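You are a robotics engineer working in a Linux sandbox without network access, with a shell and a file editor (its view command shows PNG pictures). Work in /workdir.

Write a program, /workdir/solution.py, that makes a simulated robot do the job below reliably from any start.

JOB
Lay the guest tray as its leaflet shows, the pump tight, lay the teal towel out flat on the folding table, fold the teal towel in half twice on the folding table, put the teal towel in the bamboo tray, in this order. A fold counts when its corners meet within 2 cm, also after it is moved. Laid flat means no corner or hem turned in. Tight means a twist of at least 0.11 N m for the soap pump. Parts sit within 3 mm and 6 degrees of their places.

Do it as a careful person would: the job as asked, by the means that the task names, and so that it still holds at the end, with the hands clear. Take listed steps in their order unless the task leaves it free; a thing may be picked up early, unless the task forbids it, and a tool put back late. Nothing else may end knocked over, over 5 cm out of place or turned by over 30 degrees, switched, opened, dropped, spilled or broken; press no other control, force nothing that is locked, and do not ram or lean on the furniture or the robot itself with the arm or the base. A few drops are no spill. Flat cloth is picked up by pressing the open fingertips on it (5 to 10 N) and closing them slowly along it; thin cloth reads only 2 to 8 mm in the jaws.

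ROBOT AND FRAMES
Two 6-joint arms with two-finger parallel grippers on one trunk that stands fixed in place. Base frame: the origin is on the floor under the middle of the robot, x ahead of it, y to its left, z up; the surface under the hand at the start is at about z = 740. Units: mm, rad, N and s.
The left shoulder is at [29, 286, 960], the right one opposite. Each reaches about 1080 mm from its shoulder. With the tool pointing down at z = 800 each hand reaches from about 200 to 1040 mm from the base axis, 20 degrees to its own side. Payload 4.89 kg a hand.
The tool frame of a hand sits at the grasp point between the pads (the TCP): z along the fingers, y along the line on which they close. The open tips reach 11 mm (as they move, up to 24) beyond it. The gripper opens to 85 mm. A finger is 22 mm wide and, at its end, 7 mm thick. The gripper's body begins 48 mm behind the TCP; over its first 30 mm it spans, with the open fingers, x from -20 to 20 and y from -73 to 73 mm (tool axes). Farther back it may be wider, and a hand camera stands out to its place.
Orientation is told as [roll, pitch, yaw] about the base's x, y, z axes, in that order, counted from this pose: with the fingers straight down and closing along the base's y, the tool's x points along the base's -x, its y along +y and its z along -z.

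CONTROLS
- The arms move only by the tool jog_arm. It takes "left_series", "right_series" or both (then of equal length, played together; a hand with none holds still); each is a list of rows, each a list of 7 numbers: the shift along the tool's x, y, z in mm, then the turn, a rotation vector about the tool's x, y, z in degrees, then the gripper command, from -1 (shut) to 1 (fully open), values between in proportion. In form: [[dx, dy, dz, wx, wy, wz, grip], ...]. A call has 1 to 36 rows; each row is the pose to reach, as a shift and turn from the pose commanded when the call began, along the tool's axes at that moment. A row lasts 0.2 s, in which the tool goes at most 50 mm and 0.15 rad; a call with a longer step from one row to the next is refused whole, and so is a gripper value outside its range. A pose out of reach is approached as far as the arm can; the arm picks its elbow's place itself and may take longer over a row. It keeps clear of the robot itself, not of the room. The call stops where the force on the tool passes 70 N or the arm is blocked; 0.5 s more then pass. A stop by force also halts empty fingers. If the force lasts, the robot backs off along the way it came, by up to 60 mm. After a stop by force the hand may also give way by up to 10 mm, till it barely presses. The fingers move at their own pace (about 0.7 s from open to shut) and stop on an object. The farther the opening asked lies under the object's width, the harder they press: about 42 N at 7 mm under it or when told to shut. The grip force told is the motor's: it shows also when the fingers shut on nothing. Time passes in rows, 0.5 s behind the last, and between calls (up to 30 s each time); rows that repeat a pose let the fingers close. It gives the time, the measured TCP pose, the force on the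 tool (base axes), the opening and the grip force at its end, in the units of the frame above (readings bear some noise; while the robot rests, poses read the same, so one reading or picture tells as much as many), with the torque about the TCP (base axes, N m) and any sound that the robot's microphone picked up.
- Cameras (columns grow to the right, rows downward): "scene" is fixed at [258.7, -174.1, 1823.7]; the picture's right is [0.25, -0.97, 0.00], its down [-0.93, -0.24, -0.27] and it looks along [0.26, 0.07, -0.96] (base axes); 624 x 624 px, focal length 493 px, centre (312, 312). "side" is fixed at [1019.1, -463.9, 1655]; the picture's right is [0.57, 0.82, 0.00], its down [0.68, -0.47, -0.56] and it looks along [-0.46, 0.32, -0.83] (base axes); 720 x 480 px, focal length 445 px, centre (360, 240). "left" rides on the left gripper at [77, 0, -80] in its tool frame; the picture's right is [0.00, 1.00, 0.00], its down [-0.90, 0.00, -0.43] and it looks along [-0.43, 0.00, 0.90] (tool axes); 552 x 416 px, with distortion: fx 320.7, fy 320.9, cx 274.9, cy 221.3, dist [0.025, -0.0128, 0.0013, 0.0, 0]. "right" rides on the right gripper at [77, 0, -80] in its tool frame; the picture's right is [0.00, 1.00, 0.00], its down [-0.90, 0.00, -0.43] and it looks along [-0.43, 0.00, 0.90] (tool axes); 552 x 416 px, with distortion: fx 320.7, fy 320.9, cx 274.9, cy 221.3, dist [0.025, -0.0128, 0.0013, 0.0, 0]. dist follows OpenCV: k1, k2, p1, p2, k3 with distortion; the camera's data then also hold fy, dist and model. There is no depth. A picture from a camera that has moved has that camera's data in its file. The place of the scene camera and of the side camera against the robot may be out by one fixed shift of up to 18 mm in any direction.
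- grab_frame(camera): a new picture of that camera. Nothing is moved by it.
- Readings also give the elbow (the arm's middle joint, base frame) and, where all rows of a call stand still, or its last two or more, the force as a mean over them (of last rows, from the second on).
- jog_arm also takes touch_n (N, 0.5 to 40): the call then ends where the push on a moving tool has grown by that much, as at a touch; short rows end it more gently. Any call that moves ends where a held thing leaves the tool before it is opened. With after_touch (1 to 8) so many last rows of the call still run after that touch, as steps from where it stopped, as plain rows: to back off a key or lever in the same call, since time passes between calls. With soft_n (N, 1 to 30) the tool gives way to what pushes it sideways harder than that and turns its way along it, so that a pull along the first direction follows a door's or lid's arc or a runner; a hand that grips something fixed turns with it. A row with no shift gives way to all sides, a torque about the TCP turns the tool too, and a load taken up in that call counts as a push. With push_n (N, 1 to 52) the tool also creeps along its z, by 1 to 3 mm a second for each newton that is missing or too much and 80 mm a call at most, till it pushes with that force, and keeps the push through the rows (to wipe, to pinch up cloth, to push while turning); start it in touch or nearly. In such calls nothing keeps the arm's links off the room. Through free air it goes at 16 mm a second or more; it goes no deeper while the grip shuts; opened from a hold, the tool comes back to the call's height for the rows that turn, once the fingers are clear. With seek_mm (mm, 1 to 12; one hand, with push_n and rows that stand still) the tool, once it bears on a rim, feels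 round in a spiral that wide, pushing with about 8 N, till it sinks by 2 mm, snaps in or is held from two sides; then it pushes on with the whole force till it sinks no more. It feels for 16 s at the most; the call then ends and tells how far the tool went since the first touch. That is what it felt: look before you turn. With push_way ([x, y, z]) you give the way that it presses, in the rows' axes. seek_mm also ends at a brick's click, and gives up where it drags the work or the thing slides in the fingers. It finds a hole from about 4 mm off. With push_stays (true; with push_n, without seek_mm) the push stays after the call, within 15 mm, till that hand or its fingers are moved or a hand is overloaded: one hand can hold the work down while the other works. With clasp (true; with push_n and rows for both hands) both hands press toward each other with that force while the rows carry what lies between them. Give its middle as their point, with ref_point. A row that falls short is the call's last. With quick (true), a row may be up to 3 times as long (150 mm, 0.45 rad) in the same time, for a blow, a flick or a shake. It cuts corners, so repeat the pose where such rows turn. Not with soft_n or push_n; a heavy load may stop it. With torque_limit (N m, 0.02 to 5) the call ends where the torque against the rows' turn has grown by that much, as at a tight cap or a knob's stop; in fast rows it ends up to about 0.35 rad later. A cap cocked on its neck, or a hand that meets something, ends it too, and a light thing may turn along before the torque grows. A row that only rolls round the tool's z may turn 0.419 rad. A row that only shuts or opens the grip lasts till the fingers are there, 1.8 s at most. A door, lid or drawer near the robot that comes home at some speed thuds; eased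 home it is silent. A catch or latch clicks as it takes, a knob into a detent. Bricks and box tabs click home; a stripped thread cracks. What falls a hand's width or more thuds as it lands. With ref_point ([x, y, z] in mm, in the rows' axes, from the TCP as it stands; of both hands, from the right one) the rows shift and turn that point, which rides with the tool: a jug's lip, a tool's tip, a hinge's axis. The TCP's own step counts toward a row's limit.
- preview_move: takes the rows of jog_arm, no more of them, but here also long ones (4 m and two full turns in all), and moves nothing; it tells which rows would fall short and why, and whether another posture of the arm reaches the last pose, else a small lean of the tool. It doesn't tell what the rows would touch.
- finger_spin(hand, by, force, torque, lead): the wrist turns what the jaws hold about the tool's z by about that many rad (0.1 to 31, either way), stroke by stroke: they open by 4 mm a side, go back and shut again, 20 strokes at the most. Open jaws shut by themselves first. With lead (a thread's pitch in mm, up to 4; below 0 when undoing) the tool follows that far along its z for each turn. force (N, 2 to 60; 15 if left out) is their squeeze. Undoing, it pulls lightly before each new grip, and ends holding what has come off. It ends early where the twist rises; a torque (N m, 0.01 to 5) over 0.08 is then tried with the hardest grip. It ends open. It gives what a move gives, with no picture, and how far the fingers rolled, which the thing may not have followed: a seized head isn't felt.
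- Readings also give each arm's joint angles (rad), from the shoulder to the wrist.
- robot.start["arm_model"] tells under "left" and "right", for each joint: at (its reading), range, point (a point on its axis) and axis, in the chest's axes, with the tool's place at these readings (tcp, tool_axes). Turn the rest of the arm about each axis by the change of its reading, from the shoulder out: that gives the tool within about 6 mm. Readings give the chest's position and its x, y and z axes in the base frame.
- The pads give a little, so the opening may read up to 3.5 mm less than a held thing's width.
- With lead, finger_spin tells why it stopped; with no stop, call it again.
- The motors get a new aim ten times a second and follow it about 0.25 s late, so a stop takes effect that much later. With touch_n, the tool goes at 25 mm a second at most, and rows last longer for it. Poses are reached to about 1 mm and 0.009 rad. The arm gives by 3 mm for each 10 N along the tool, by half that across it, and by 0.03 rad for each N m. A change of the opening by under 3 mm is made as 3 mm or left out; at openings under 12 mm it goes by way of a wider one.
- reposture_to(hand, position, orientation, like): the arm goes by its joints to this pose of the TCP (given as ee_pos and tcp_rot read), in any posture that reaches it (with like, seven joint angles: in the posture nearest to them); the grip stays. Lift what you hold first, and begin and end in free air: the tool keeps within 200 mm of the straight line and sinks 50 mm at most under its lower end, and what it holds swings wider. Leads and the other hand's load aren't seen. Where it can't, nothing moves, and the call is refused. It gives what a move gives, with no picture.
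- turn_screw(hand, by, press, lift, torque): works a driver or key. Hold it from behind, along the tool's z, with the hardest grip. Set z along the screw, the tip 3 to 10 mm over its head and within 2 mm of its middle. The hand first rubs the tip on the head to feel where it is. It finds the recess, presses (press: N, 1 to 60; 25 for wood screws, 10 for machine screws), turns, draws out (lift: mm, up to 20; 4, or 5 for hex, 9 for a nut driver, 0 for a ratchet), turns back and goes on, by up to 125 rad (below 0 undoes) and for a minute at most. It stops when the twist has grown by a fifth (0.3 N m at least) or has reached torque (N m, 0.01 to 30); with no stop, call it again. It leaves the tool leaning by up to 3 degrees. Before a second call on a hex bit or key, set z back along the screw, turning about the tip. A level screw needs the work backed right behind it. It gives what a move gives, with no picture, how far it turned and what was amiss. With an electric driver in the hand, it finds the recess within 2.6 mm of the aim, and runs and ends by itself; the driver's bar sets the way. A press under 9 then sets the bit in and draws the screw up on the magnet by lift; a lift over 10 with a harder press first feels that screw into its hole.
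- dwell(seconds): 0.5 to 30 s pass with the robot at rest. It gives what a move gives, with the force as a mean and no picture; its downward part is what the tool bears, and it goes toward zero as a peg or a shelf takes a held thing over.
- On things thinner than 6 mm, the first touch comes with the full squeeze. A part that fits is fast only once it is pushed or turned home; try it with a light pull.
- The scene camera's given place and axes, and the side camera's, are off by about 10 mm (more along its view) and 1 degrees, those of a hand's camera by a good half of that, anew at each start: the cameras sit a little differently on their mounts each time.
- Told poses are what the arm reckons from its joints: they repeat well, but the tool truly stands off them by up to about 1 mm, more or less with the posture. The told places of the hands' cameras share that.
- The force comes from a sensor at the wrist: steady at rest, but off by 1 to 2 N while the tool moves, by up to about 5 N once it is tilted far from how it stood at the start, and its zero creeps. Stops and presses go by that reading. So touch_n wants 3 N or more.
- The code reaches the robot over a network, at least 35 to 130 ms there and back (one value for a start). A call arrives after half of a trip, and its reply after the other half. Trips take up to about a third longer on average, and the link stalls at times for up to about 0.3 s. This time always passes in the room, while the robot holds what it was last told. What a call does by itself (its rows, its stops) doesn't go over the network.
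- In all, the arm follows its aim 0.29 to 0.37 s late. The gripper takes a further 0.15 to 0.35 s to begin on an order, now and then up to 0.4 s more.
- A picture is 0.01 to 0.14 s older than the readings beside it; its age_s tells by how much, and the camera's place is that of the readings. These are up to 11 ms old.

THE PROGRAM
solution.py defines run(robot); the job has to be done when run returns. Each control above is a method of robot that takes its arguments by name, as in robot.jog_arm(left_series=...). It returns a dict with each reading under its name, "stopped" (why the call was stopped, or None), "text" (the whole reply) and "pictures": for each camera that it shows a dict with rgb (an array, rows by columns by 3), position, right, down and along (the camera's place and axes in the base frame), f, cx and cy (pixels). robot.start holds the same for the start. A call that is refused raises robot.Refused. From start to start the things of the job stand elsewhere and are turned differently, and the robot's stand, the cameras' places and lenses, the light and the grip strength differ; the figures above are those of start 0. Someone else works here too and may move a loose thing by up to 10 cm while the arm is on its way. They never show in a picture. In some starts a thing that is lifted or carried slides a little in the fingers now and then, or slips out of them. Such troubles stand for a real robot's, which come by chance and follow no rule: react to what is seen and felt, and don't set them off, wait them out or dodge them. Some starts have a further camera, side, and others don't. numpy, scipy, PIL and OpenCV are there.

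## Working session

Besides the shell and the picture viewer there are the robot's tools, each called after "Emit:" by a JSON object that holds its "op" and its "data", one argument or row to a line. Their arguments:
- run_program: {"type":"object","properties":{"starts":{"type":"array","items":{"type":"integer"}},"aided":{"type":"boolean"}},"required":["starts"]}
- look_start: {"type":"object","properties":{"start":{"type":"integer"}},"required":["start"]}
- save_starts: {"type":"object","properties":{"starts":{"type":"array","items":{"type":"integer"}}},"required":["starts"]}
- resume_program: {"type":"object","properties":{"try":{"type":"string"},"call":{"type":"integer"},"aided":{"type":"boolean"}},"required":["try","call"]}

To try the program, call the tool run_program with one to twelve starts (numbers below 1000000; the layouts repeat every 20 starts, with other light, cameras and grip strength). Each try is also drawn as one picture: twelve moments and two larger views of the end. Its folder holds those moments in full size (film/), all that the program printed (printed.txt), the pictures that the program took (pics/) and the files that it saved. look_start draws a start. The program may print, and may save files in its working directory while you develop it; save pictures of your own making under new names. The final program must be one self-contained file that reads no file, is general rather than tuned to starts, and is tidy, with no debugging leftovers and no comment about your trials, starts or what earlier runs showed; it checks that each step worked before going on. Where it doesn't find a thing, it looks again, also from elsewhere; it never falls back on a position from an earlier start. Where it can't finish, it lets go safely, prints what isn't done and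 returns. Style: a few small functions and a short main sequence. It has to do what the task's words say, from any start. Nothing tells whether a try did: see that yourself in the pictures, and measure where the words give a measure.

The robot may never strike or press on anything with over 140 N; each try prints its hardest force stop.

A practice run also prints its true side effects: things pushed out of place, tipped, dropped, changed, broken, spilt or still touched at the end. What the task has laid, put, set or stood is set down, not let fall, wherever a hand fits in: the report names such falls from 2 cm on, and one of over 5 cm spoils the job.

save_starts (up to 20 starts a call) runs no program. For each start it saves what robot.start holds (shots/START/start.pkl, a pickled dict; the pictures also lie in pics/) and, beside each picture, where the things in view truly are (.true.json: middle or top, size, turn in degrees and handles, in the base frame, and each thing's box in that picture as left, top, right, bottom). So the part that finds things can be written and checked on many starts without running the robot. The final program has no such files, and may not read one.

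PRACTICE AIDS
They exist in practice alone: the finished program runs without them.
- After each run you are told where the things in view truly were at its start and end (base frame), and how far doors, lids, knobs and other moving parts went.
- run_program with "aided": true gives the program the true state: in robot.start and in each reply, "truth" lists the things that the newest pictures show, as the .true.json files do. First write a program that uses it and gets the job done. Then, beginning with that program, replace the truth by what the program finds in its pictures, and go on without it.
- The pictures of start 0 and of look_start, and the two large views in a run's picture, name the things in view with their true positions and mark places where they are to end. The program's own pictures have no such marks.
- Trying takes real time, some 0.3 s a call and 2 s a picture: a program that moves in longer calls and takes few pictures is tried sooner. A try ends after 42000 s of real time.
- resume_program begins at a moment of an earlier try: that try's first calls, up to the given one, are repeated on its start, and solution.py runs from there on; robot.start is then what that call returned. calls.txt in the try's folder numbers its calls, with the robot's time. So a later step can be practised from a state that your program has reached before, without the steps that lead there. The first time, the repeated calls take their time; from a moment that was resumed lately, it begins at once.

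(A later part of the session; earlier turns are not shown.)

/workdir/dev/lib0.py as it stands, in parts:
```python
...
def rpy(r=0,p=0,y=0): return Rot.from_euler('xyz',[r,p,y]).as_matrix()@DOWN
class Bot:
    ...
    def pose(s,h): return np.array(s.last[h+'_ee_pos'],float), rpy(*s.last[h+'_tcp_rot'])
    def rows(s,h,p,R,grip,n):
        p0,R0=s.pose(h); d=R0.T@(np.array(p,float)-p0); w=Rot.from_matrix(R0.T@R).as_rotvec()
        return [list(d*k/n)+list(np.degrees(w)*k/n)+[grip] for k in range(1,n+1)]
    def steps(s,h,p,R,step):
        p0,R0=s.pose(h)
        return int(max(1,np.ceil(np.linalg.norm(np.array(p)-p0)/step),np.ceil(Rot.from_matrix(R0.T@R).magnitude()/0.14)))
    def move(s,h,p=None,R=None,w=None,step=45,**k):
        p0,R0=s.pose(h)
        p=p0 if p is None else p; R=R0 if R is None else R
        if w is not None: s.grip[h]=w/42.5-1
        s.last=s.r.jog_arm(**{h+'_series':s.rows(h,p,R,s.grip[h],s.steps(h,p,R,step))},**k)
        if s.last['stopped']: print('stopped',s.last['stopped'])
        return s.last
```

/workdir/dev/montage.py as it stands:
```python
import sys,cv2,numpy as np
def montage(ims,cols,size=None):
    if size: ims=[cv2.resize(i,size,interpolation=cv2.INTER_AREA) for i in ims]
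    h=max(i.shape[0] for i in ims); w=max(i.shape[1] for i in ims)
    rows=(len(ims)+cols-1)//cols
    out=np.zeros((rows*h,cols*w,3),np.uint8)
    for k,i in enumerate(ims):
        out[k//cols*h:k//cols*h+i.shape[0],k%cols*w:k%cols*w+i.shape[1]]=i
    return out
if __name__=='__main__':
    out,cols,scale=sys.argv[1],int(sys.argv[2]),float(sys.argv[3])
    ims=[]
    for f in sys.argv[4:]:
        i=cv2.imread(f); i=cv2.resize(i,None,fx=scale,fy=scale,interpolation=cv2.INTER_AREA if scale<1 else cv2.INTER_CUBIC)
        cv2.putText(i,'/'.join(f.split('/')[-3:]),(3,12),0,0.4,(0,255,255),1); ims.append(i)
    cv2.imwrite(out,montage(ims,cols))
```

View /workdir/view/a.png

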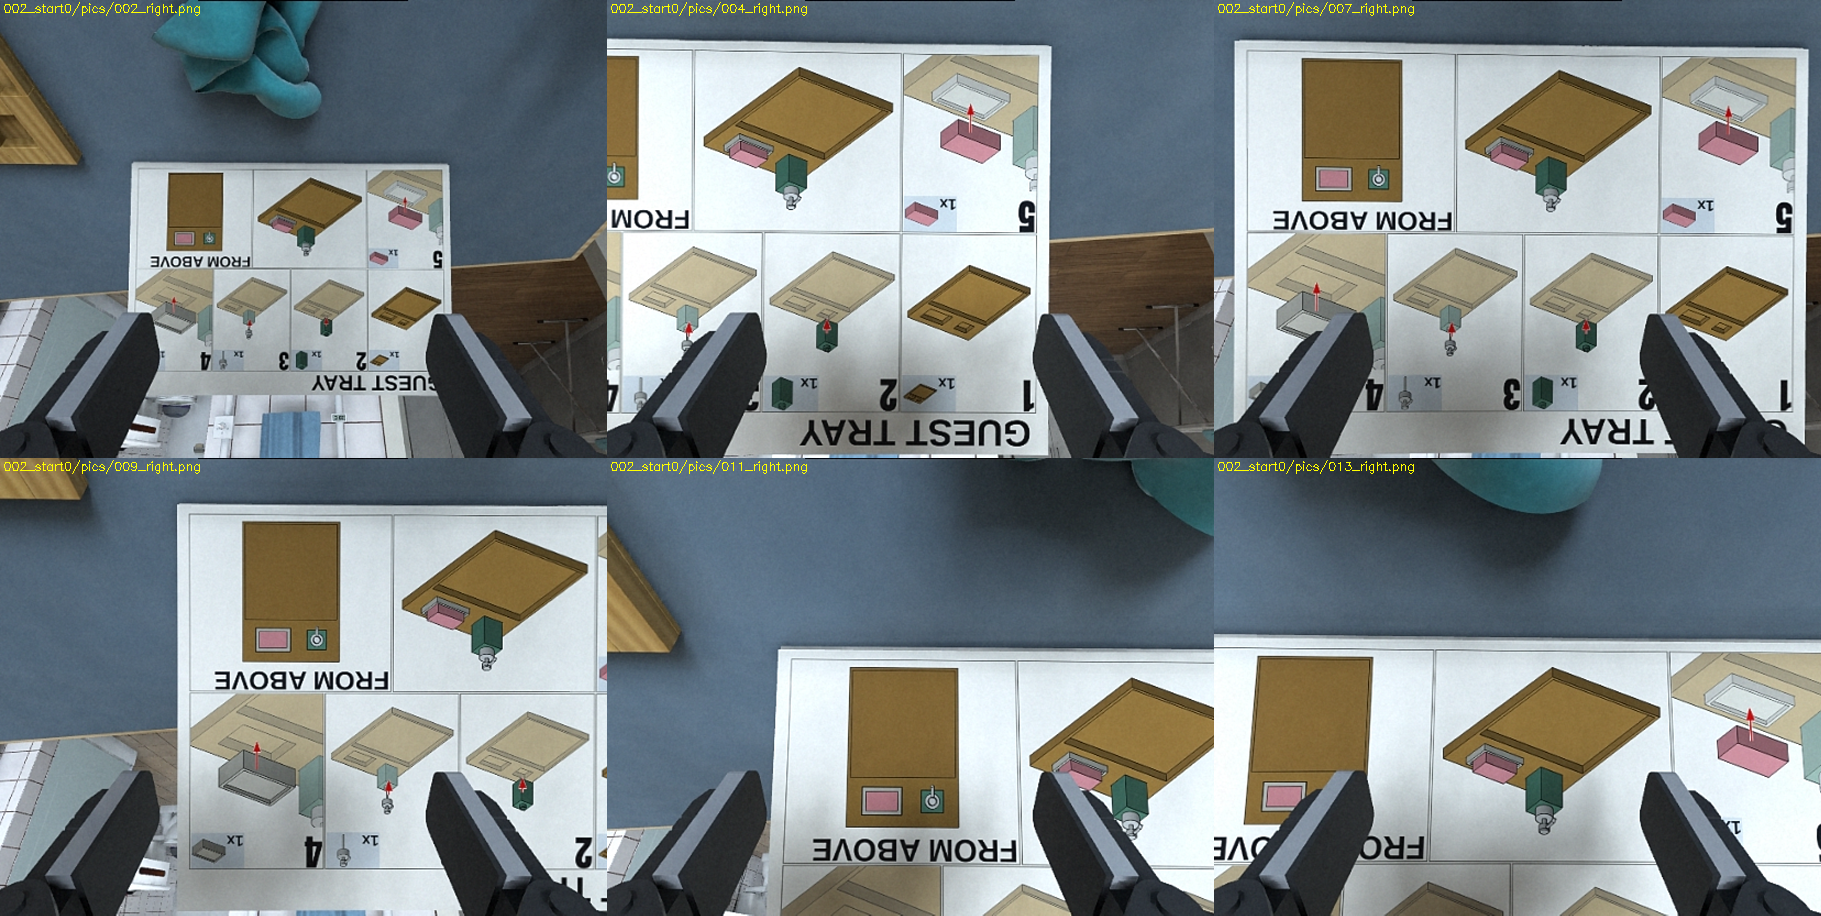

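View /workdir/view/b.png

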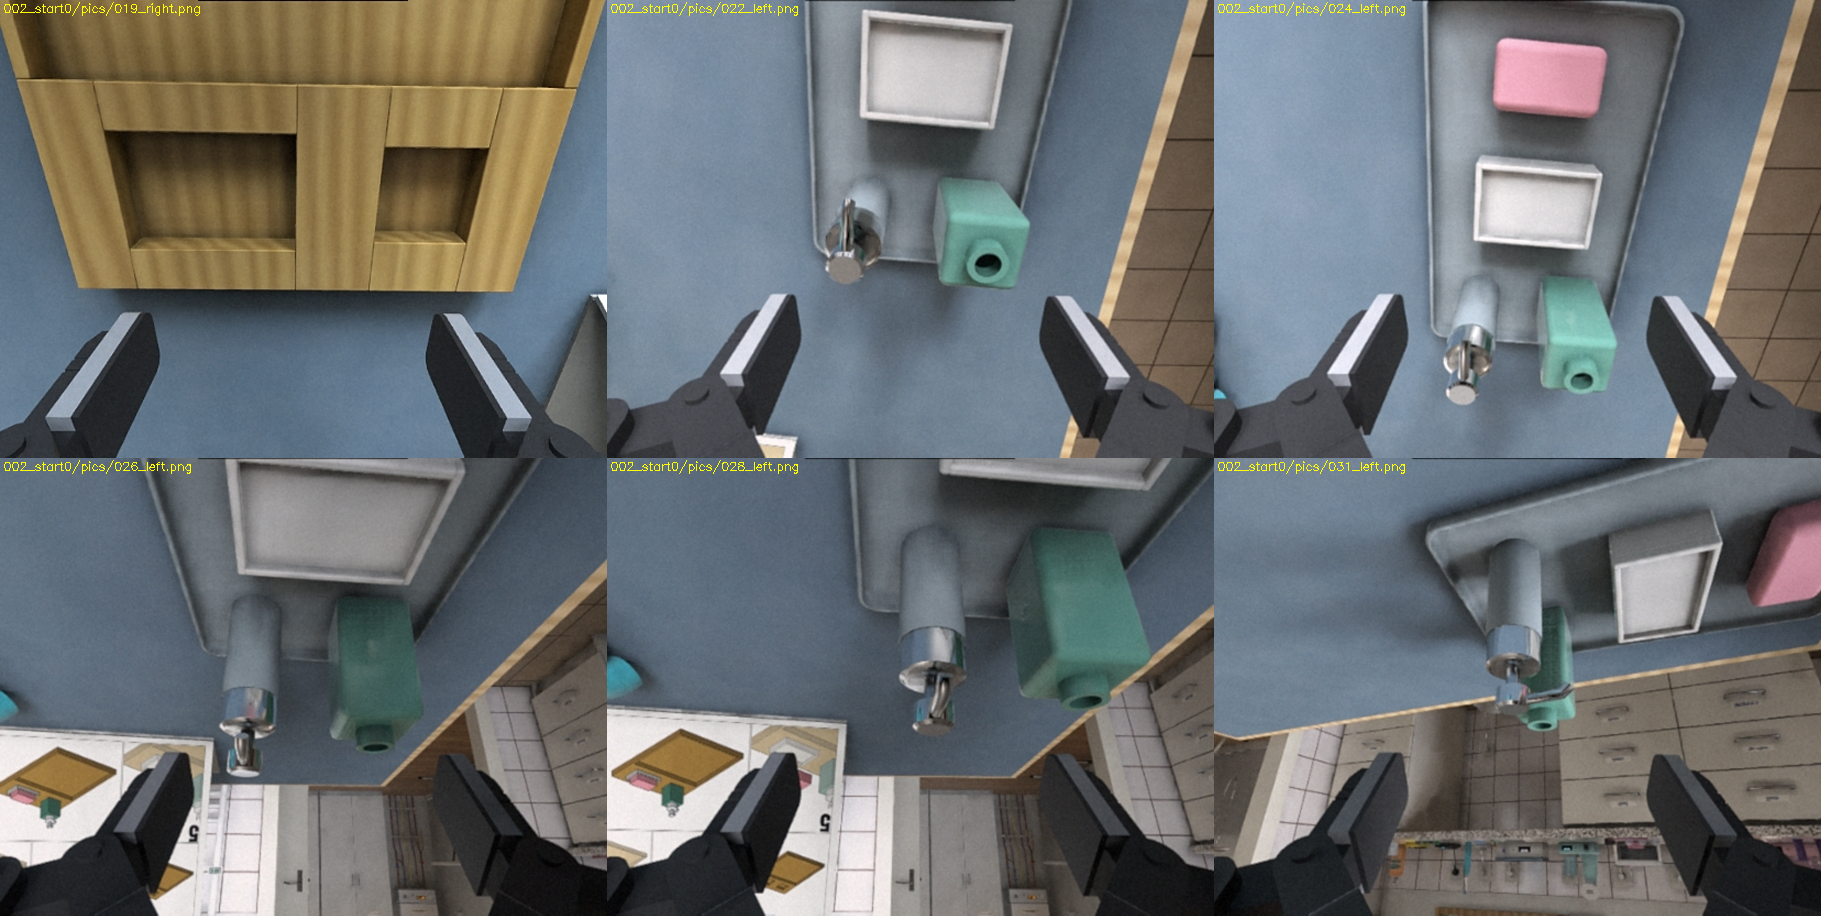

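```bash
cd /workdir; cat > dev/crop.py <<'E'
import sys,cv2,numpy as np
from montage import montage
# out cols size  file:x,y,r ...
out,cols,size=sys.argv[1],int(sys.argv[2]),int(sys.argv[3]); ims=[]
for a in sys.argv[4:]:
    f,c=a.split(':'); x,y,r=map(int,c.split(','))
    i=cv2.copyMakeBorder(cv2.imread(f),r,r,r,r,0)[y:y+2*r,x:x+2*r]
    ims.append(cv2.resize(i,(size,size),interpolation=cv2.INTER_CUBIC))
cv2.imwrite(out,montage(ims,cols))
E
P=runs/002_start0/pics; python3 dev/crop.py view/a.png 3 420 $P/011_right.png:270,310,55 $P/013_right.png:290,305,55 $P/009_right.png:352,310,40 $P/031_left.png:290,190,70 $P/028_left.png:330,190,90 $P/022_left.png:260,220,90
cat > dev/pumps.py <<'E'
import json,cv2,numpy as np
from montage import montage
ims=[]
for s in [1,3,4,5,9,10,13,14,16,17,19]:
    best=[]
    for c in ['left','scene','side']:
        t=json.load(open(f'shots/{s}/pics/000_{c}.true.json'))
        b=[x for x in t['things'] if x['name']=='soap pump']
        if b and 'box' in b[0]:
            l,tp,r,bt=b[0]['box']; x,y=(l+r)//2,(tp+bt)//2; R=50 if c=='left' else 36
            i=cv2.copyMakeBorder(cv2.imread(f'shots/{s}/pics/000_{c}.png'),200,200,200,200,0)[y+200-R:y+200+R,x+200-R:x+200+R]
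            i=cv2.resize(i,(230,230),interpolation=cv2.INTER_CUBIC); cv2.putText(i,f"{s} {c} tilt {b[0]['tilt']}",(3,14),0,0.5,(0,255,255)); best.append(i)
    ims+=best[:2]
cv2.imwrite('view/b.png',montage(ims,6))
E
python3 dev/pumps.py
```

```text
(no output)
```

View /workdir/view/a.png

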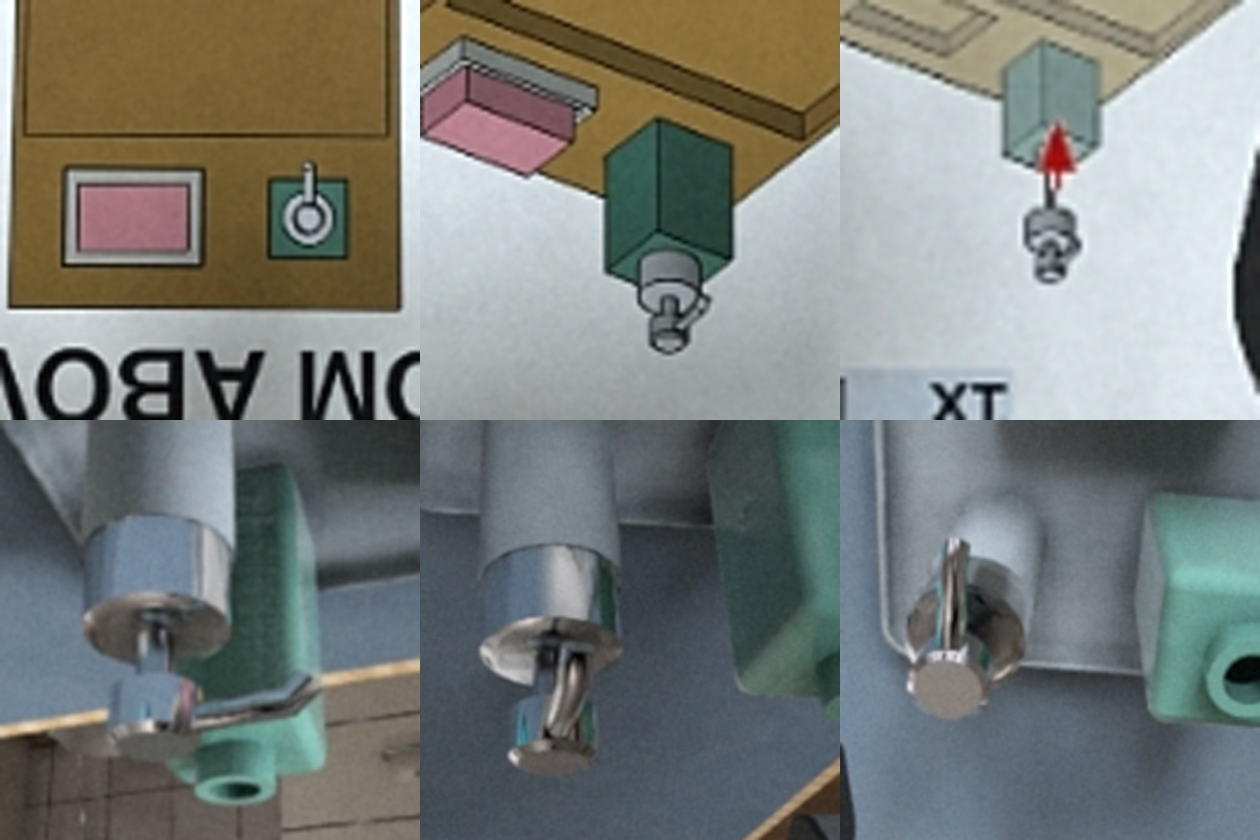

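View /workdir/view/b.png

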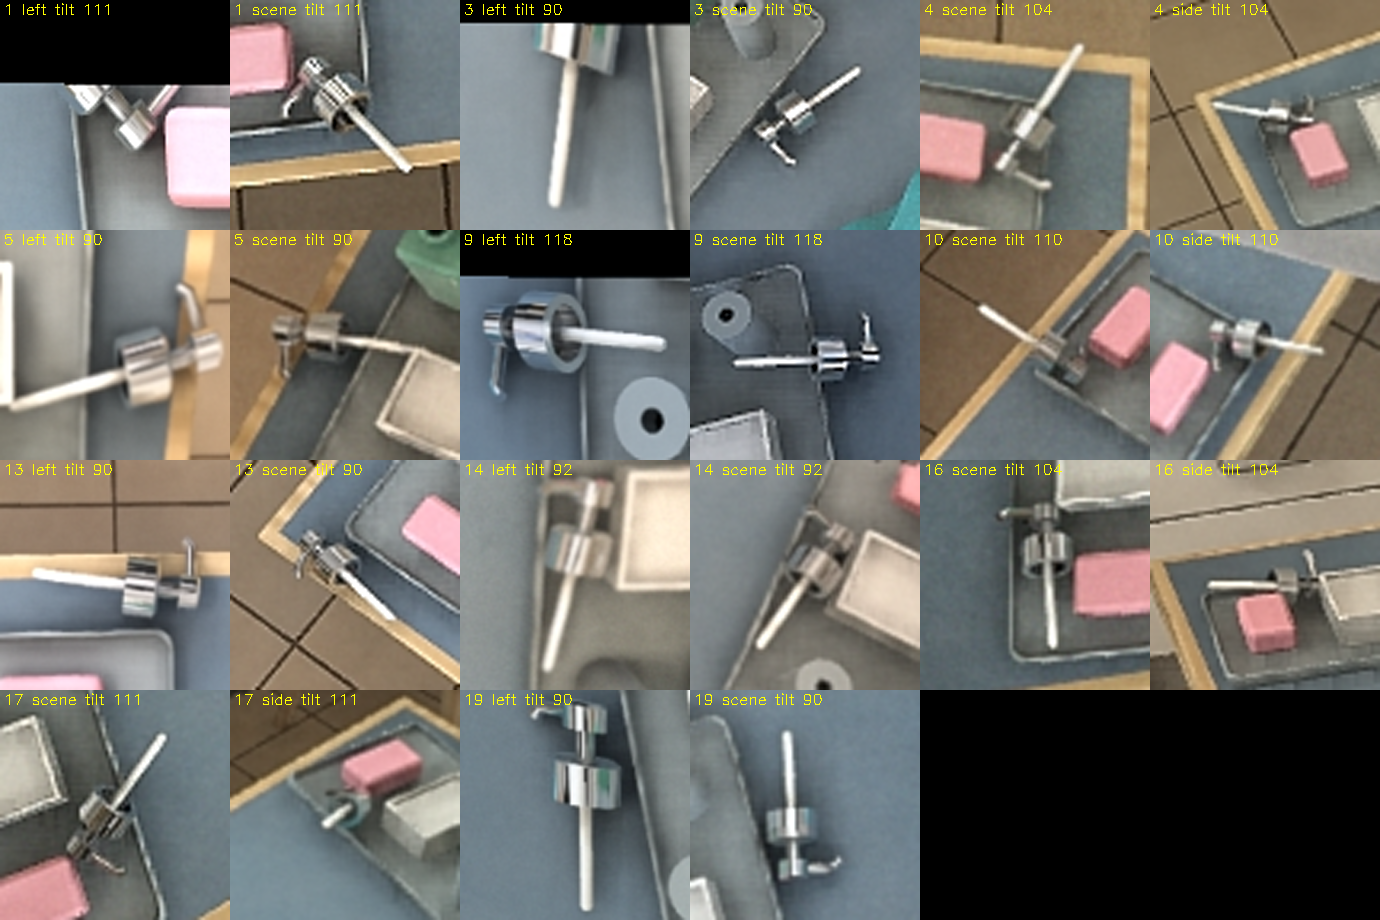

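```bash
cd /workdir; cat >> dev/lib0.py <<'E'
    def both(s,pl,Rl,pr,Rr,step=45,**k):
        n=max(s.steps('left',pl,Rl,step),s.steps('right',pr,Rr,step))
        s.last=s.r.jog_arm(left_series=s.rows('left',pl,Rl,s.grip['left'],n),right_series=s.rows('right',pr,Rr,s.grip['right'],n),**k)
        if s.last['stopped']: print('stopped',s.last['stopped'])
        return s.last
    def st(s,h,tag=''):
        l=s.last; print(tag,h,'t',l['time_s'],l[h+'_ee_pos'],l[h+'_tcp_rot'],'F',l[h+'_wrist_force'],'T',l[h+'_ft_torque'],'w',l[h+'_gripper_width'],l[h+'_grasp_force'],l['stopped'])
    def jog(s,h,rows,**k):
        s.last=s.r.jog_arm(**{h+'_series':rows},**k); s.grip[h]=rows[-1][6]; return s.last
    def pic(s,c):
        r=s.r.grab_frame(camera=c); s.truth=r.get('truth'); return r['pictures'][c]
    def thing(s,name,cam='scene'):
        if cam: s.pic(cam)
        t=s.truth['things'] if isinstance(s.truth,dict) else s.truth
        return next((x for x in t if x['name']==name),None)
    def towel(s,tag='',cam='scene'):
        t=s.thing('teal towel',cam)
        print(tag,t and (t['own_corners'],t['top_z'],t['lies_open'])); return t and np.array(t['own_corners'])
    def pinch(s,h,xy,yaw,w=50,n=7,force=7,R=None):
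        R=rpy(0,0,yaw) if R is None else R
        s.move(h,[xy[0],xy[1],850],R,w=w)
        s.move(h,[xy[0],xy[1],775],R)
        s.move(h,[xy[0],xy[1],745],R,touch_n=4); s.st(h,'touch')
        g=s.grip[h]
        s.jog(h,[[0,0,0,0,0,0,g]]*2+[[0,0,0,0,0,0,g+(-1-g)*k/n] for k in range(1,n+1)]+[[0,0,0,0,0,0,-1]]*2,push_n=force); s.st(h,'pinched')
def look_R(d,roll_hint=(0,0,1)):
    "tool rotation whose camera looks along d, camera side toward roll_hint"
    d=np.array(d,float); d/=np.linalg.norm(d); u=np.array(roll_hint,float); u-=d*(u@d); u/=np.linalg.norm(u)
    a=np.array([-0.43,0,0.903]); a/=np.linalg.norm(a); up=np.array([a[2],0,-a[0]])
    return np.c_[d,u,np.cross(d,u)]@np.c_[a,up,np.cross(a,up)].T
def cam_pose(c,target,hint=(0,0,1)):
    R=look_R(np.array(target,float)-c,hint); return np.array(c,float)-R@[77,0,-80],R
E
cat dev/lib0.py > solution.py; cat >> solution.py <<'E'
def run(robot):
    b=Bot(robot); t=time.time()
    c=b.towel('start')
    b.move('right',*cam_pose([580,-110,1030],[580,-110,740],(-1,0,0))); b.pic('right')
    b.move('right',*cam_pose([480,-70,900],[480,-70,740],(-1,0,0))); b.pic('right')
    b.pinch('right',[470,-60],0,w=60)
    b.pic('right')
    b.move('right',[470,-60,820]); b.st('right'); b.pic('right'); b.towel()
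    b.move('right',[550,-100,1000]); b.st('right'); b.towel()
    b.move('right',[550,-100,1250]); b.st('right'); b.towel(); print(time.time()-t)
    b.move('left',*cam_pose([520,330,1200],[550,-100,1030],(0,0,1))); b.st('left'); b.pic('left')
    b.move('right',R=rpy(0,0,1)); b.pic('left')
    b.move('right',R=rpy(0,0,2)); b.pic('left')
    b.move('right',R=rpy(0,0,0)); b.pic('left'); b.towel()
    print(time.time()-t)
E
```

```text
(no output)
```

Emit:
{"op": "run_program", "data": {
  "starts": [0],
  "aided": true
}}

```text
start 0: the program ran to its end; ended at 35 s after 26 calls; force stops 0; side effects: guest cloth is still touched; picture: runs/003_start0/film.png
truly, at the start (base frame, mm): bamboo tray middle [556.0, -456.0, 750.0], turned -100.0 degrees; square soap bottle middle [571.0, 256.0, 788.0], turned -95.0 degrees; soap dish middle [483.0, 228.0, 757.0], turned -95.0 degrees; guest soap middle [406.0, 235.0, 755.0], turned -95.0 degrees; soap pump middle [556.0, 187.0, 801.0], turned -95.0 degrees; teal towel middle [594.0, -110.0, 764.0], its own corners [[611.0, -95.0, 743.0], [705.0, -64.0, 754.0], [593.0, -188.0, 782.0], [456.0, -43.0, 743.0]], 24% lying open; folding table top [740.0, -330.0, 740.0], turned -90.0 degrees; bamboo tray top [511.0, -448.0, 745.0], turned -100.0 degrees; soap things tray middle [488.0, 228.0, 773.0], turned -95.0 degrees; guest tray leaflet middle [886.0, -125.0, 873.0], turned -100.0 degrees
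truly, at the end (base frame, mm): bamboo tray middle [556.0, -456.0, 750.0], turned -100.0 degrees; square soap bottle middle [571.0, 256.0, 788.0], turned -95.0 degrees; soap dish middle [483.0, 228.0, 757.0], turned -95.0 degrees; guest soap middle [406.0, 235.0, 755.0], turned -95.0 degrees; soap pump middle [556.0, 187.0, 801.0], turned -95.0 degrees; teal towel middle [570.0, -103.0, 1056.0], its own corners [[633.0, -85.0, 969.0], [625.0, -140.0, 860.0], [520.0, -45.0, 1047.0], [534.0, -96.0, 1224.0]], 13% lying open; folding table top [740.0, -330.0, 740.0], turned -90.0 degrees; bamboo tray top [511.0, -448.0, 745.0], turned -100.0 degrees; soap things tray middle [488.0, 228.0, 773.0], turned -95.0 degrees
start ([[611.0, -95.0, 743.0], [705.0, -64.0, 754.0], [593.0, -188.0, 782.0], [456.0, -43.0, 743.0]], 813.0, 0.24)
stopped stopped in row 1 (right hand): the force on the tool changed by as much as was asked; the commanded pose now lies on the row's line, as far along as the tool got
touch right t 7.8 [470.3, -60.1, 764.0] [-0.007, 0.004, 0.002] F [0.4, 0.0, 2.9] T [-0.04, 0.07, 0.0] w 60.5 0.1 stopped in row 1 (right hand): the force on the tool changed by as much as was asked; the commanded pose now lies on the row's line, as far along as the tool got
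pinched right t 17.1 [470.5, -60.8, 768.3] [-0.004, -0.003, -0.003] F [0.7, -2.7, 6.5] T [0.06, -0.16, -0.04] w 8.7 11.9 None
 right t 18.3 [469.9, -59.7, 817.4] [0.0, 0.0, -0.003] F [0.1, -0.4, 0.6] T [0.04, 0.0, 0.0] w 8.5 10.8 None
 ([[611.0, -95.0, 743.0], [709.0, -82.0, 744.0], [558.0, -210.0, 747.0], [453.0, -57.0, 793.0]], 827.0, 0.3)
 right t 20.2 [550.2, -99.3, 1000.4] [0.0, 0.0, -0.003] F [0.3, -0.4, 0.0] T [0.05, 0.04, -0.01] w 8.5 10.0 None
 ([[600.0, -50.0, 743.0], [704.0, -93.0, 743.0], [504.0, -79.0, 819.0], [534.0, -96.0, 976.0]], 1000.0, 0.17)
 right t 22.2 [549.7, -99.5, 1250.0] [0.0, -0.002, -0.002] F [0.2, -0.3, -0.3] T [0.04, 0.05, 0.0] w 8.5 10.4 None
 ([[596.0, -40.0, 974.0], [615.0, -145.0, 879.0], [500.0, -63.0, 1074.0], [533.0, -96.0, 1225.0]], 1249.0, 0.12)
80.25537323951721
 left t 26.2 [526.4, 245.4, 1128.8] [-3.123, 1.504, -1.482] F [0.0, 0.3, -0.7] T [-0.04, -0.01, -0.1] w 85.1 0.1 None
 ([[633.0, -86.0, 970.0], [624.0, -141.0, 860.0], [521.0, -45.0, 1047.0], [534.0, -96.0, 1224.0]], 1239.0, 0.13)
127.45973491668701
```

```bash
cd /workdir; R=runs/003_start0; python3 dev/montage.py view/a.png 4 0.85 $(ls $R/pics/*right.png | tail -n +2) $(ls $R/pics/*left.png | tail -n +2)
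```

```text
(no output)
```

View /workdir/view/a.png

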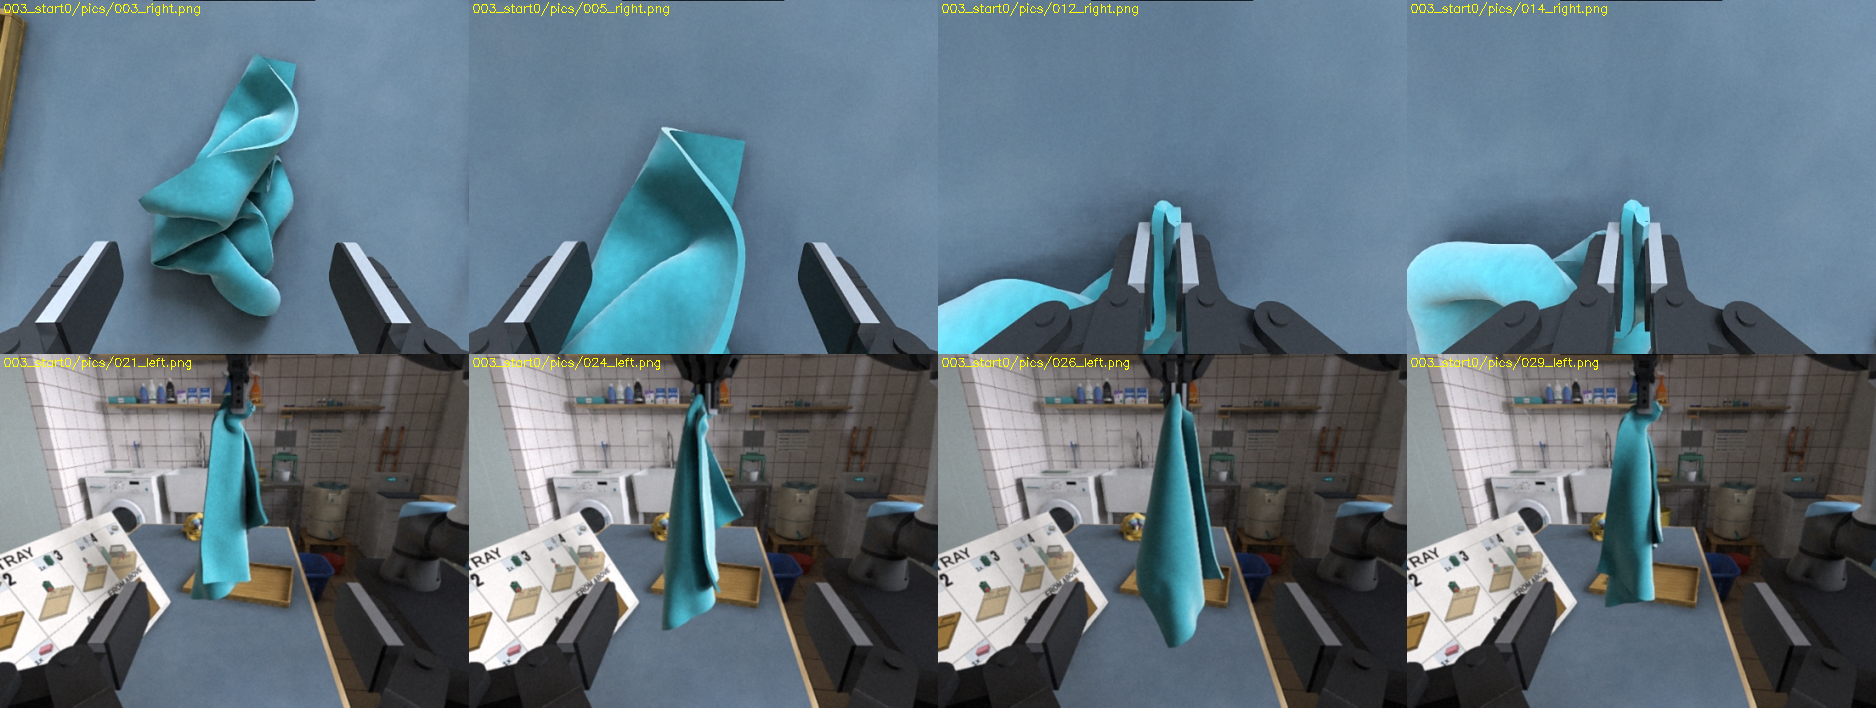

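```bash
cd /workdir; cat >> dev/lib0.py <<'E'
def path2(b,pts,step=25,**k):
    "pts: list of (pl,Rl,pr,Rr) waypoints for both hands in one call"
    rows={'left':[],'right':[]}; base={h:b.pose(h) for h in rows}; cur=dict(base)
    for pl,Rl,pr,Rr in pts:
        tg={'left':(np.array(pl,float),Rl),'right':(np.array(pr,float),Rr)}
        n=int(max(max(1,np.ceil(np.linalg.norm(tg[h][0]-cur[h][0])/step),np.ceil(Rot.from_matrix(cur[h][1].T@tg[h][1]).magnitude()/0.14)) for h in rows))
        for h in rows:
            w=Rot.from_matrix(cur[h][1].T@tg[h][1]).as_rotvec()
            for i in range(1,n+1):
                p=cur[h][0]+(tg[h][0]-cur[h][0])*i/n; R=cur[h][1]@Rot.from_rotvec(w*i/n).as_matrix()
                rows[h].append(list(base[h][1].T@(p-base[h][0]))+list(Rot.from_matrix(base[h][1].T@R).as_rotvec(degrees=True))+[b.grip[h]])
        cur=tg
    b.last=b.r.jog_arm(left_series=rows['left'],right_series=rows['right'],**k)
    if b.last['stopped']: print('stopped',b.last['stopped'])
E
cat dev/lib0.py > solution.py; cat >> solution.py <<'E'
def run(robot):
    b=Bot(robot); t=time.time()
    c=b.towel('start'); m=np.array(b.thing('teal towel',None)['centre'])
    b.move('right',*cam_pose([m[0],m[1],1030],m,(-1,0,0))); b.pic('right')
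    b.move('right',*cam_pose([m[0]-120,m[1],950],m,(-1,0,0))); b.pic('right')
    b.move('right',[m[0],m[1]-250,1000],rpy())
    # corner 2 first, in the air
    h2,h3=('right','left') if c[2][1]<m[1] else ('left','right')
    d=m[:2]-c[2][:2]; d/=np.linalg.norm(d); yaw=np.arctan2(d[1],d[0]); yaw=(yaw+np.pi/2)%np.pi-np.pi/2
    p=c[2][:2]+d*12
    b.move(h2,[p[0],p[1],860],rpy(0,0,yaw),w=50); b.pic(h2)
    b.move(h2,[p[0],p[1],c[2][2]+3]); b.pic(h2)
    b.move(h2,w=0); b.st(h2,'grip2'); b.pic(h2)
    s=1 if h2=='left' else -1
    b.move(h2,[m[0]+60,m[1]+s*130,860],step=25); b.st(h2); c=b.towel('moved')
    m2=np.array(b.thing('teal towel',None)['centre'])
    d=m2[:2]-c[3][:2]; d/=np.linalg.norm(d); yaw=np.arctan2(d[1],d[0]); yaw=(yaw+np.pi/2)%np.pi-np.pi/2
    p=c[3][:2]+d*22
    b.pinch(h3,p,yaw,w=35,n=3); b.pic(h3)
    x,y=m[0],m[1]
    path2(b,[([x,y+100,950],b.pose('left')[1],[x,y-100,950],b.pose('right')[1]),([x,y+120,1130],rpy(0,0,-1.0),[x,y-120,1130],rpy(0,0,1.0))]); b.towel('up'); b.st('left');b.st('right'); b.pic('side')
    for w in (130,140,150):
        path2(b,[([x,y+w,1130],rpy(0,0,-1.0),[x,y-w,1130],rpy(0,0,1.0))]); b.towel('w'); b.st('left');b.st('right'); b.pic('side')
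    print(time.time()-t)
E
```

```text
(no output)
```

Emit:
{"op": "run_program", "data": {
  "starts": [0,2],
  "aided": true
}}

```text
start 0: the program ran to its end; ended at 40 s after 31 calls; force stops 0; side effects: guest cloth is still touched; picture: runs/004_start0/film.png
truly, at the start (base frame, mm): bamboo tray middle [556.0, -456.0, 750.0], turned -100.0 degrees; square soap bottle middle [571.0, 256.0, 788.0], turned -95.0 degrees; soap dish middle [483.0, 228.0, 757.0], turned -95.0 degrees; guest soap middle [406.0, 235.0, 755.0], turned -95.0 degrees; soap pump middle [556.0, 187.0, 801.0], turned -95.0 degrees; teal towel middle [594.0, -110.0, 764.0], its own corners [[611.0, -95.0, 743.0], [705.0, -64.0, 754.0], [593.0, -188.0, 782.0], [456.0, -43.0, 743.0]], 24% lying open; folding table top [740.0, -330.0, 740.0], turned -90.0 degrees; bamboo tray top [511.0, -448.0, 745.0], turned -100.0 degrees; soap things tray middle [488.0, 228.0, 773.0], turned -95.0 degrees; guest tray leaflet middle [886.0, -125.0, 873.0], turned -100.0 degrees
truly, at the end (base frame, mm): bamboo tray middle [556.0, -456.0, 750.0], turned -100.0 degrees; square soap bottle middle [571.0, 256.0, 788.0], turned -95.0 degrees; soap dish middle [483.0, 228.0, 757.0], turned -95.0 degrees; guest soap middle [406.0, 235.0, 755.0], turned -95.0 degrees; soap pump middle [556.0, 187.0, 801.0], turned -95.0 degrees; teal towel middle [602.0, -230.0, 949.0], its own corners [[584.0, -238.0, 746.0], [551.0, -274.0, 881.0], [585.0, -274.0, 1112.0], [546.0, -273.0, 900.0]], 10% lying open; folding table top [740.0, -330.0, 740.0], turned -90.0 degrees; bamboo tray top [511.0, -448.0, 745.0], turned -100.0 degrees; soap things tray middle [488.0, 228.0, 773.0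], turned -95.0 degrees; guest tray leaflet middle [886.0, -125.0, 873.0], turned -100.0 degrees
 17.9 [654.8, -241.0, 859.9] [0.0, 0.0, 1.555] F [-0.2, 0.0, 0.5] T [-0.01, -0.04, 0.01] w 5.3 8.8 None
moved ([[612.0, -95.0, 743.0], [709.0, -70.0, 747.0], [654.0, -257.0, 843.0], [459.0, -191.0, 759.0]], 877.0, 0.33)
stopped stopped in row 1 (left hand): the force on the tool changed by as much as was asked; the commanded pose now lies on the row's line, as far along as the tool got
touch left t 23.2 [480.3, -183.7, 767.3] [0.0, 0.002, 0.316] F [0.2, 0.2, 2.2] T [-0.02, 0.07, 0.0] w 34.7 0.6 stopped in row 1 (left hand): the force on the tool changed by as much as was asked; the commanded pose now lies on the row's line, as far along as the tool got
pinched left t 30.9 [480.8, -184.6, 767.9] [-0.002, -0.007, 0.316] F [1.2, 1.2, 7.2] T [-0.08, 0.0, 0.0] w 2.8 6.8 None
stopped stopped in row 16 (left hand): the held thing left the tool; the commanded pose is now the measured one
up ([[604.0, -87.0, 743.0], [555.0, -233.0, 770.0], [590.0, -233.0, 996.0], [548.0, -224.0, 783.0]], 1031.0, 0.14)
 left t 34.7 [595.6, -2.2, 1010.5] [-0.002, -0.005, -0.154] F [-0.8, 0.6, -0.6] T [-0.09, -0.11, -0.01] w 0.0 33.3 stopped in row 16 (left hand): the held thing left the tool; the commanded pose is now the measured one
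 right t 34.7 [594.1, -216.9, 1013.1] [0.002, 0.005, 1.363] F [0.0, -0.2, -0.3] T [0.01, 0.01, 0.04] w 5.3 8.3 stopped in row 16 (left hand): the held thing left the tool; the commanded pose is now the measured one
w ([[589.0, -233.0, 747.0], [551.0, -260.0, 883.0], [584.0, -254.0, 1113.0], [547.0, -257.0, 901.0]], 1147.0, 0.11)
 left t 37.0 [594.2, 20.2, 1130.2] [-0.005, 0.002, -1.002] F [-0.1, -0.2, -0.1] T [0.03, 0.01, 0.0] w 0.0 33.3 None
 right t 37.0 [593.5, -240.0, 1129.9] [-0.004, 0.002, 1.004] F [-0.3, 0.0, 0.4] T [-0.02, -0.06, 0.03] w 4.8 7.8 None
w ([[584.0, -241.0, 748.0], [551.0, -272.0, 884.0], [585.0, -265.0, 1113.0], [547.0, -270.0, 902.0]], 1147.0, 0.1)
 left t 38.2 [593.8, 30.1, 1129.9] [0.004, -0.002, -1.0] F [-0.1, 0.1, 0.2] T [0.01, 0.0, 0.0] w 0.0 34.1 None
 right t 38.2 [594.1, -250.2, 1130.5] [0.004, -0.003, 0.997] F [0.0, -0.2, -0.1] T [0.02, 0.02, 0.03] w 4.8 7.6 None
w ([[584.0, -250.0, 747.0], [552.0, -280.0, 882.0], [585.0, -274.0, 1112.0], [547.0, -278.0, 900.0]], 1146.0, 0.1)
 left t 39.4 [593.4, 39.5, 1130.1] [0.004, -0.002, -1.0] F [-0.5, -0.3, 0.4] T [0.03, -0.06, -0.02] w 0.0 33.4 None
 right t 39.4 [594.4, -259.6, 1129.5] [-0.001, 0.0, 0.997] F [0.3, -0.4, -0.3] T [0.06, 0.05, 0.02] w 4.8 8.1 None
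118.92328190803528

start 2: the program ran to its end; ended at 33 s after 31 calls; force stops 0; side effects: guest cloth is still touched; picture: runs/004_start2/film.png
truly, at the start (base frame, mm): bamboo tray middle [547.0, -249.0, 750.0], turned -95.0 degrees; square soap bottle middle [566.0, 396.0, 788.0], turned -83.0 degrees; soap dish middle [485.0, 351.0, 757.0], turned -83.0 degrees; guest soap middle [409.0, 342.0, 755.0], turned -83.0 degrees; soap pump middle [565.0, 325.0, 801.0], turned -83.0 degrees; teal towel middle [536.0, 60.0, 761.0], its own corners [[554.0, 64.0, 743.0], [656.0, 67.0, 754.0], [503.0, 94.0, 779.0], [408.0, 151.0, 743.0]], 24% lying open; folding table top [740.0, -230.0, 740.0], turned -90.0 degrees; bamboo tray top [501.0, -245.0, 745.0], turned -95.0 degrees; soap things tray middle [490.0, 351.0, 773.0], turned -83.0 degrees
truly, at the end (base frame, mm): bamboo tray middle [547.0, -249.0, 750.0], turned -95.0 degrees; square soap bottle middle [566.0, 396.0, 788.0], turned -83.0 degrees; soap dish middle [485.0, 351.0, 757.0], turned -83.0 degrees; guest soap middle [409.0, 342.0, 755.0], turned -83.0 degrees; soap pump middle [565.0, 325.0, 801.0], turned -83.0 degrees; teal towel middle [532.0, 197.0, 992.0], its own corners [[564.0, 240.0, 813.0], [477.0, 133.0, 892.0], [526.0, 227.0, 1120.0], [514.0, 251.0, 949.0]], 13% lying open; folding table top [740.0, -230.0, 740.0], turned -90.0 degrees; bamboo tray top [501.0, -245.0, 745.0], turned -95.0 degrees; soap things tray middle [490.0, 351.0, 773.0], turned -83.0 degrees
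start ([[554.0, 64.0, 743.0], [656.0, 67.0, 754.0], [503.0, 94.0, 779.0], [408.0, 151.0, 743.0]], 796.0, 0.24)
grip2 left t 15.8 [511.5, 85.3, 783.0] [-0.005, -0.002, -0.801] F [0.4, -0.4, 4.2] T [-0.1, 0.11, 0.01] w 8.0 21.0 None
 left t 18.1 [596.0, 190.5, 859.5] [-0.007, 0.0, -0.801] F [0.2, -0.4, -0.5] T [0.06, 0.04, 0.0] w 7.5 19.0 None
moved ([[602.0, 115.0, 743.0], [644.0, 14.0, 744.0], [583.0, 207.0, 849.0], [501.0, 225.0, 743.0]], 870.0, 0.2)
touch right t 22.6 [521.0, 117.0, 885.2] [0.042, 0.0, -0.6] F [-9.1, -30.6, 11.7] T [1.58, -0.89, -0.81] w 32.5 0.1 None
pinched right t 25.2 [522.0, 122.7, 889.0] [0.019, -0.005, -0.58] F [-2.9, -9.9, 7.6] T [0.67, -0.33, -0.25] w 0.0 27.7 None
up ([[507.0, 241.0, 835.0], [484.0, 60.0, 907.0], [528.0, 193.0, 1123.0], [497.0, 227.0, 954.0]], 1143.0, 0.16)
 left t 29.8 [537.3, 175.2, 1133.4] [-0.006, 0.005, -0.993] F [0.0, -0.1, -1.0] T [0.02, 0.02, 0.06] w 7.2 16.7 None
 right t 29.8 [540.9, -56.0, 1130.1] [0.004, 0.017, 1.011] F [0.0, -0.5, -0.7] T [0.08, -0.02, 0.0] w 0.0 27.4 None
w ([[575.0, 222.0, 813.0], [485.0, 118.0, 888.0], [527.0, 208.0, 1119.0], [511.0, 234.0, 949.0]], 1140.0, 0.13)
 left t 30.9 [536.4, 189.7, 1130.1] [0.0, 0.002, -1.0] F [0.7, 0.1, -0.4] T [-0.02, 0.11, 0.06] w 7.2 17.2 None
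 right t 30.9 [536.3, -69.8, 1129.6] [0.002, 0.006, 1.002] F [0.3, -0.5, 0.1] T [0.07, 0.03, 0.0] w 0.0 27.1 None
w ([[560.0, 241.0, 813.0], [467.0, 141.0, 891.0], [526.0, 218.0, 1119.0], [516.0, 250.0, 949.0]], 1139.0, 0.12)
 left t 32.1 [535.5, 200.4, 1129.4] [0.0, 0.002, -1.0] F [0.1, 0.6, -0.8] T [-0.07, 0.03, 0.06] w 7.2 16.6 None
 right t 32.1 [536.2, -80.1, 1129.6] [-0.002, -0.007, 1.002] F [-0.2, 0.4, -0.6] T [-0.06, 0.0, 0.0] w 0.0 27.2 None
w ([[569.0, 244.0, 814.0], [477.0, 137.0, 891.0], [526.0, 227.0, 1120.0], [517.0, 257.0, 950.0]], 1140.0, 0.13)
 left t 33.2 [535.4, 209.3, 1130.5] [0.007, -0.004, -0.998] F [0.4, 0.2, -0.3] T [-0.04, 0.07, 0.07] w 7.2 16.8 None
 right t 33.2 [535.2, -89.7, 1130.7] [0.0, 0.005, 0.993] F [0.0, -0.4, -0.6] T [0.06, 0.01, 0.0] w 0.0 27.8 None
148.05797576904297
```

```bash
cd /workdir; A=runs/004_start0/pics; B=runs/004_start2/pics; ls $A $B | grep png | tr '\n' ' '; python3 dev/montage.py view/a.png 4 0.85 $(ls $A/*right.png | tail -n +2 | head -5) $(ls $A/*left.png | tail -n +2) $(ls $B/*right.png | tail -n +2 | head -2) $(ls $B/*left.png | tail -n +2)
```

```text
000_left.png 000_right.png 000_scene.png 000_side.png 001_scene.png 003_right.png 005_right.png 009_right.png 011_right.png 014_right.png 016_scene.png 023_left.png 025_scene.png 026_side.png 028_scene.png 029_side.png 031_scene.png 032_side.png 034_scene.png 035_side.png 000_left.png 000_right.png 000_scene.png 000_side.png 001_scene.png 003_right.png 005_right.png 009_left.png 011_left.png 014_left.png 016_scene.png 022_right.png 024_scene.png 025_side.png 027_scene.png 028_side.png 030_scene.png 031_side.png 033_scene.png 034_side.png 
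```

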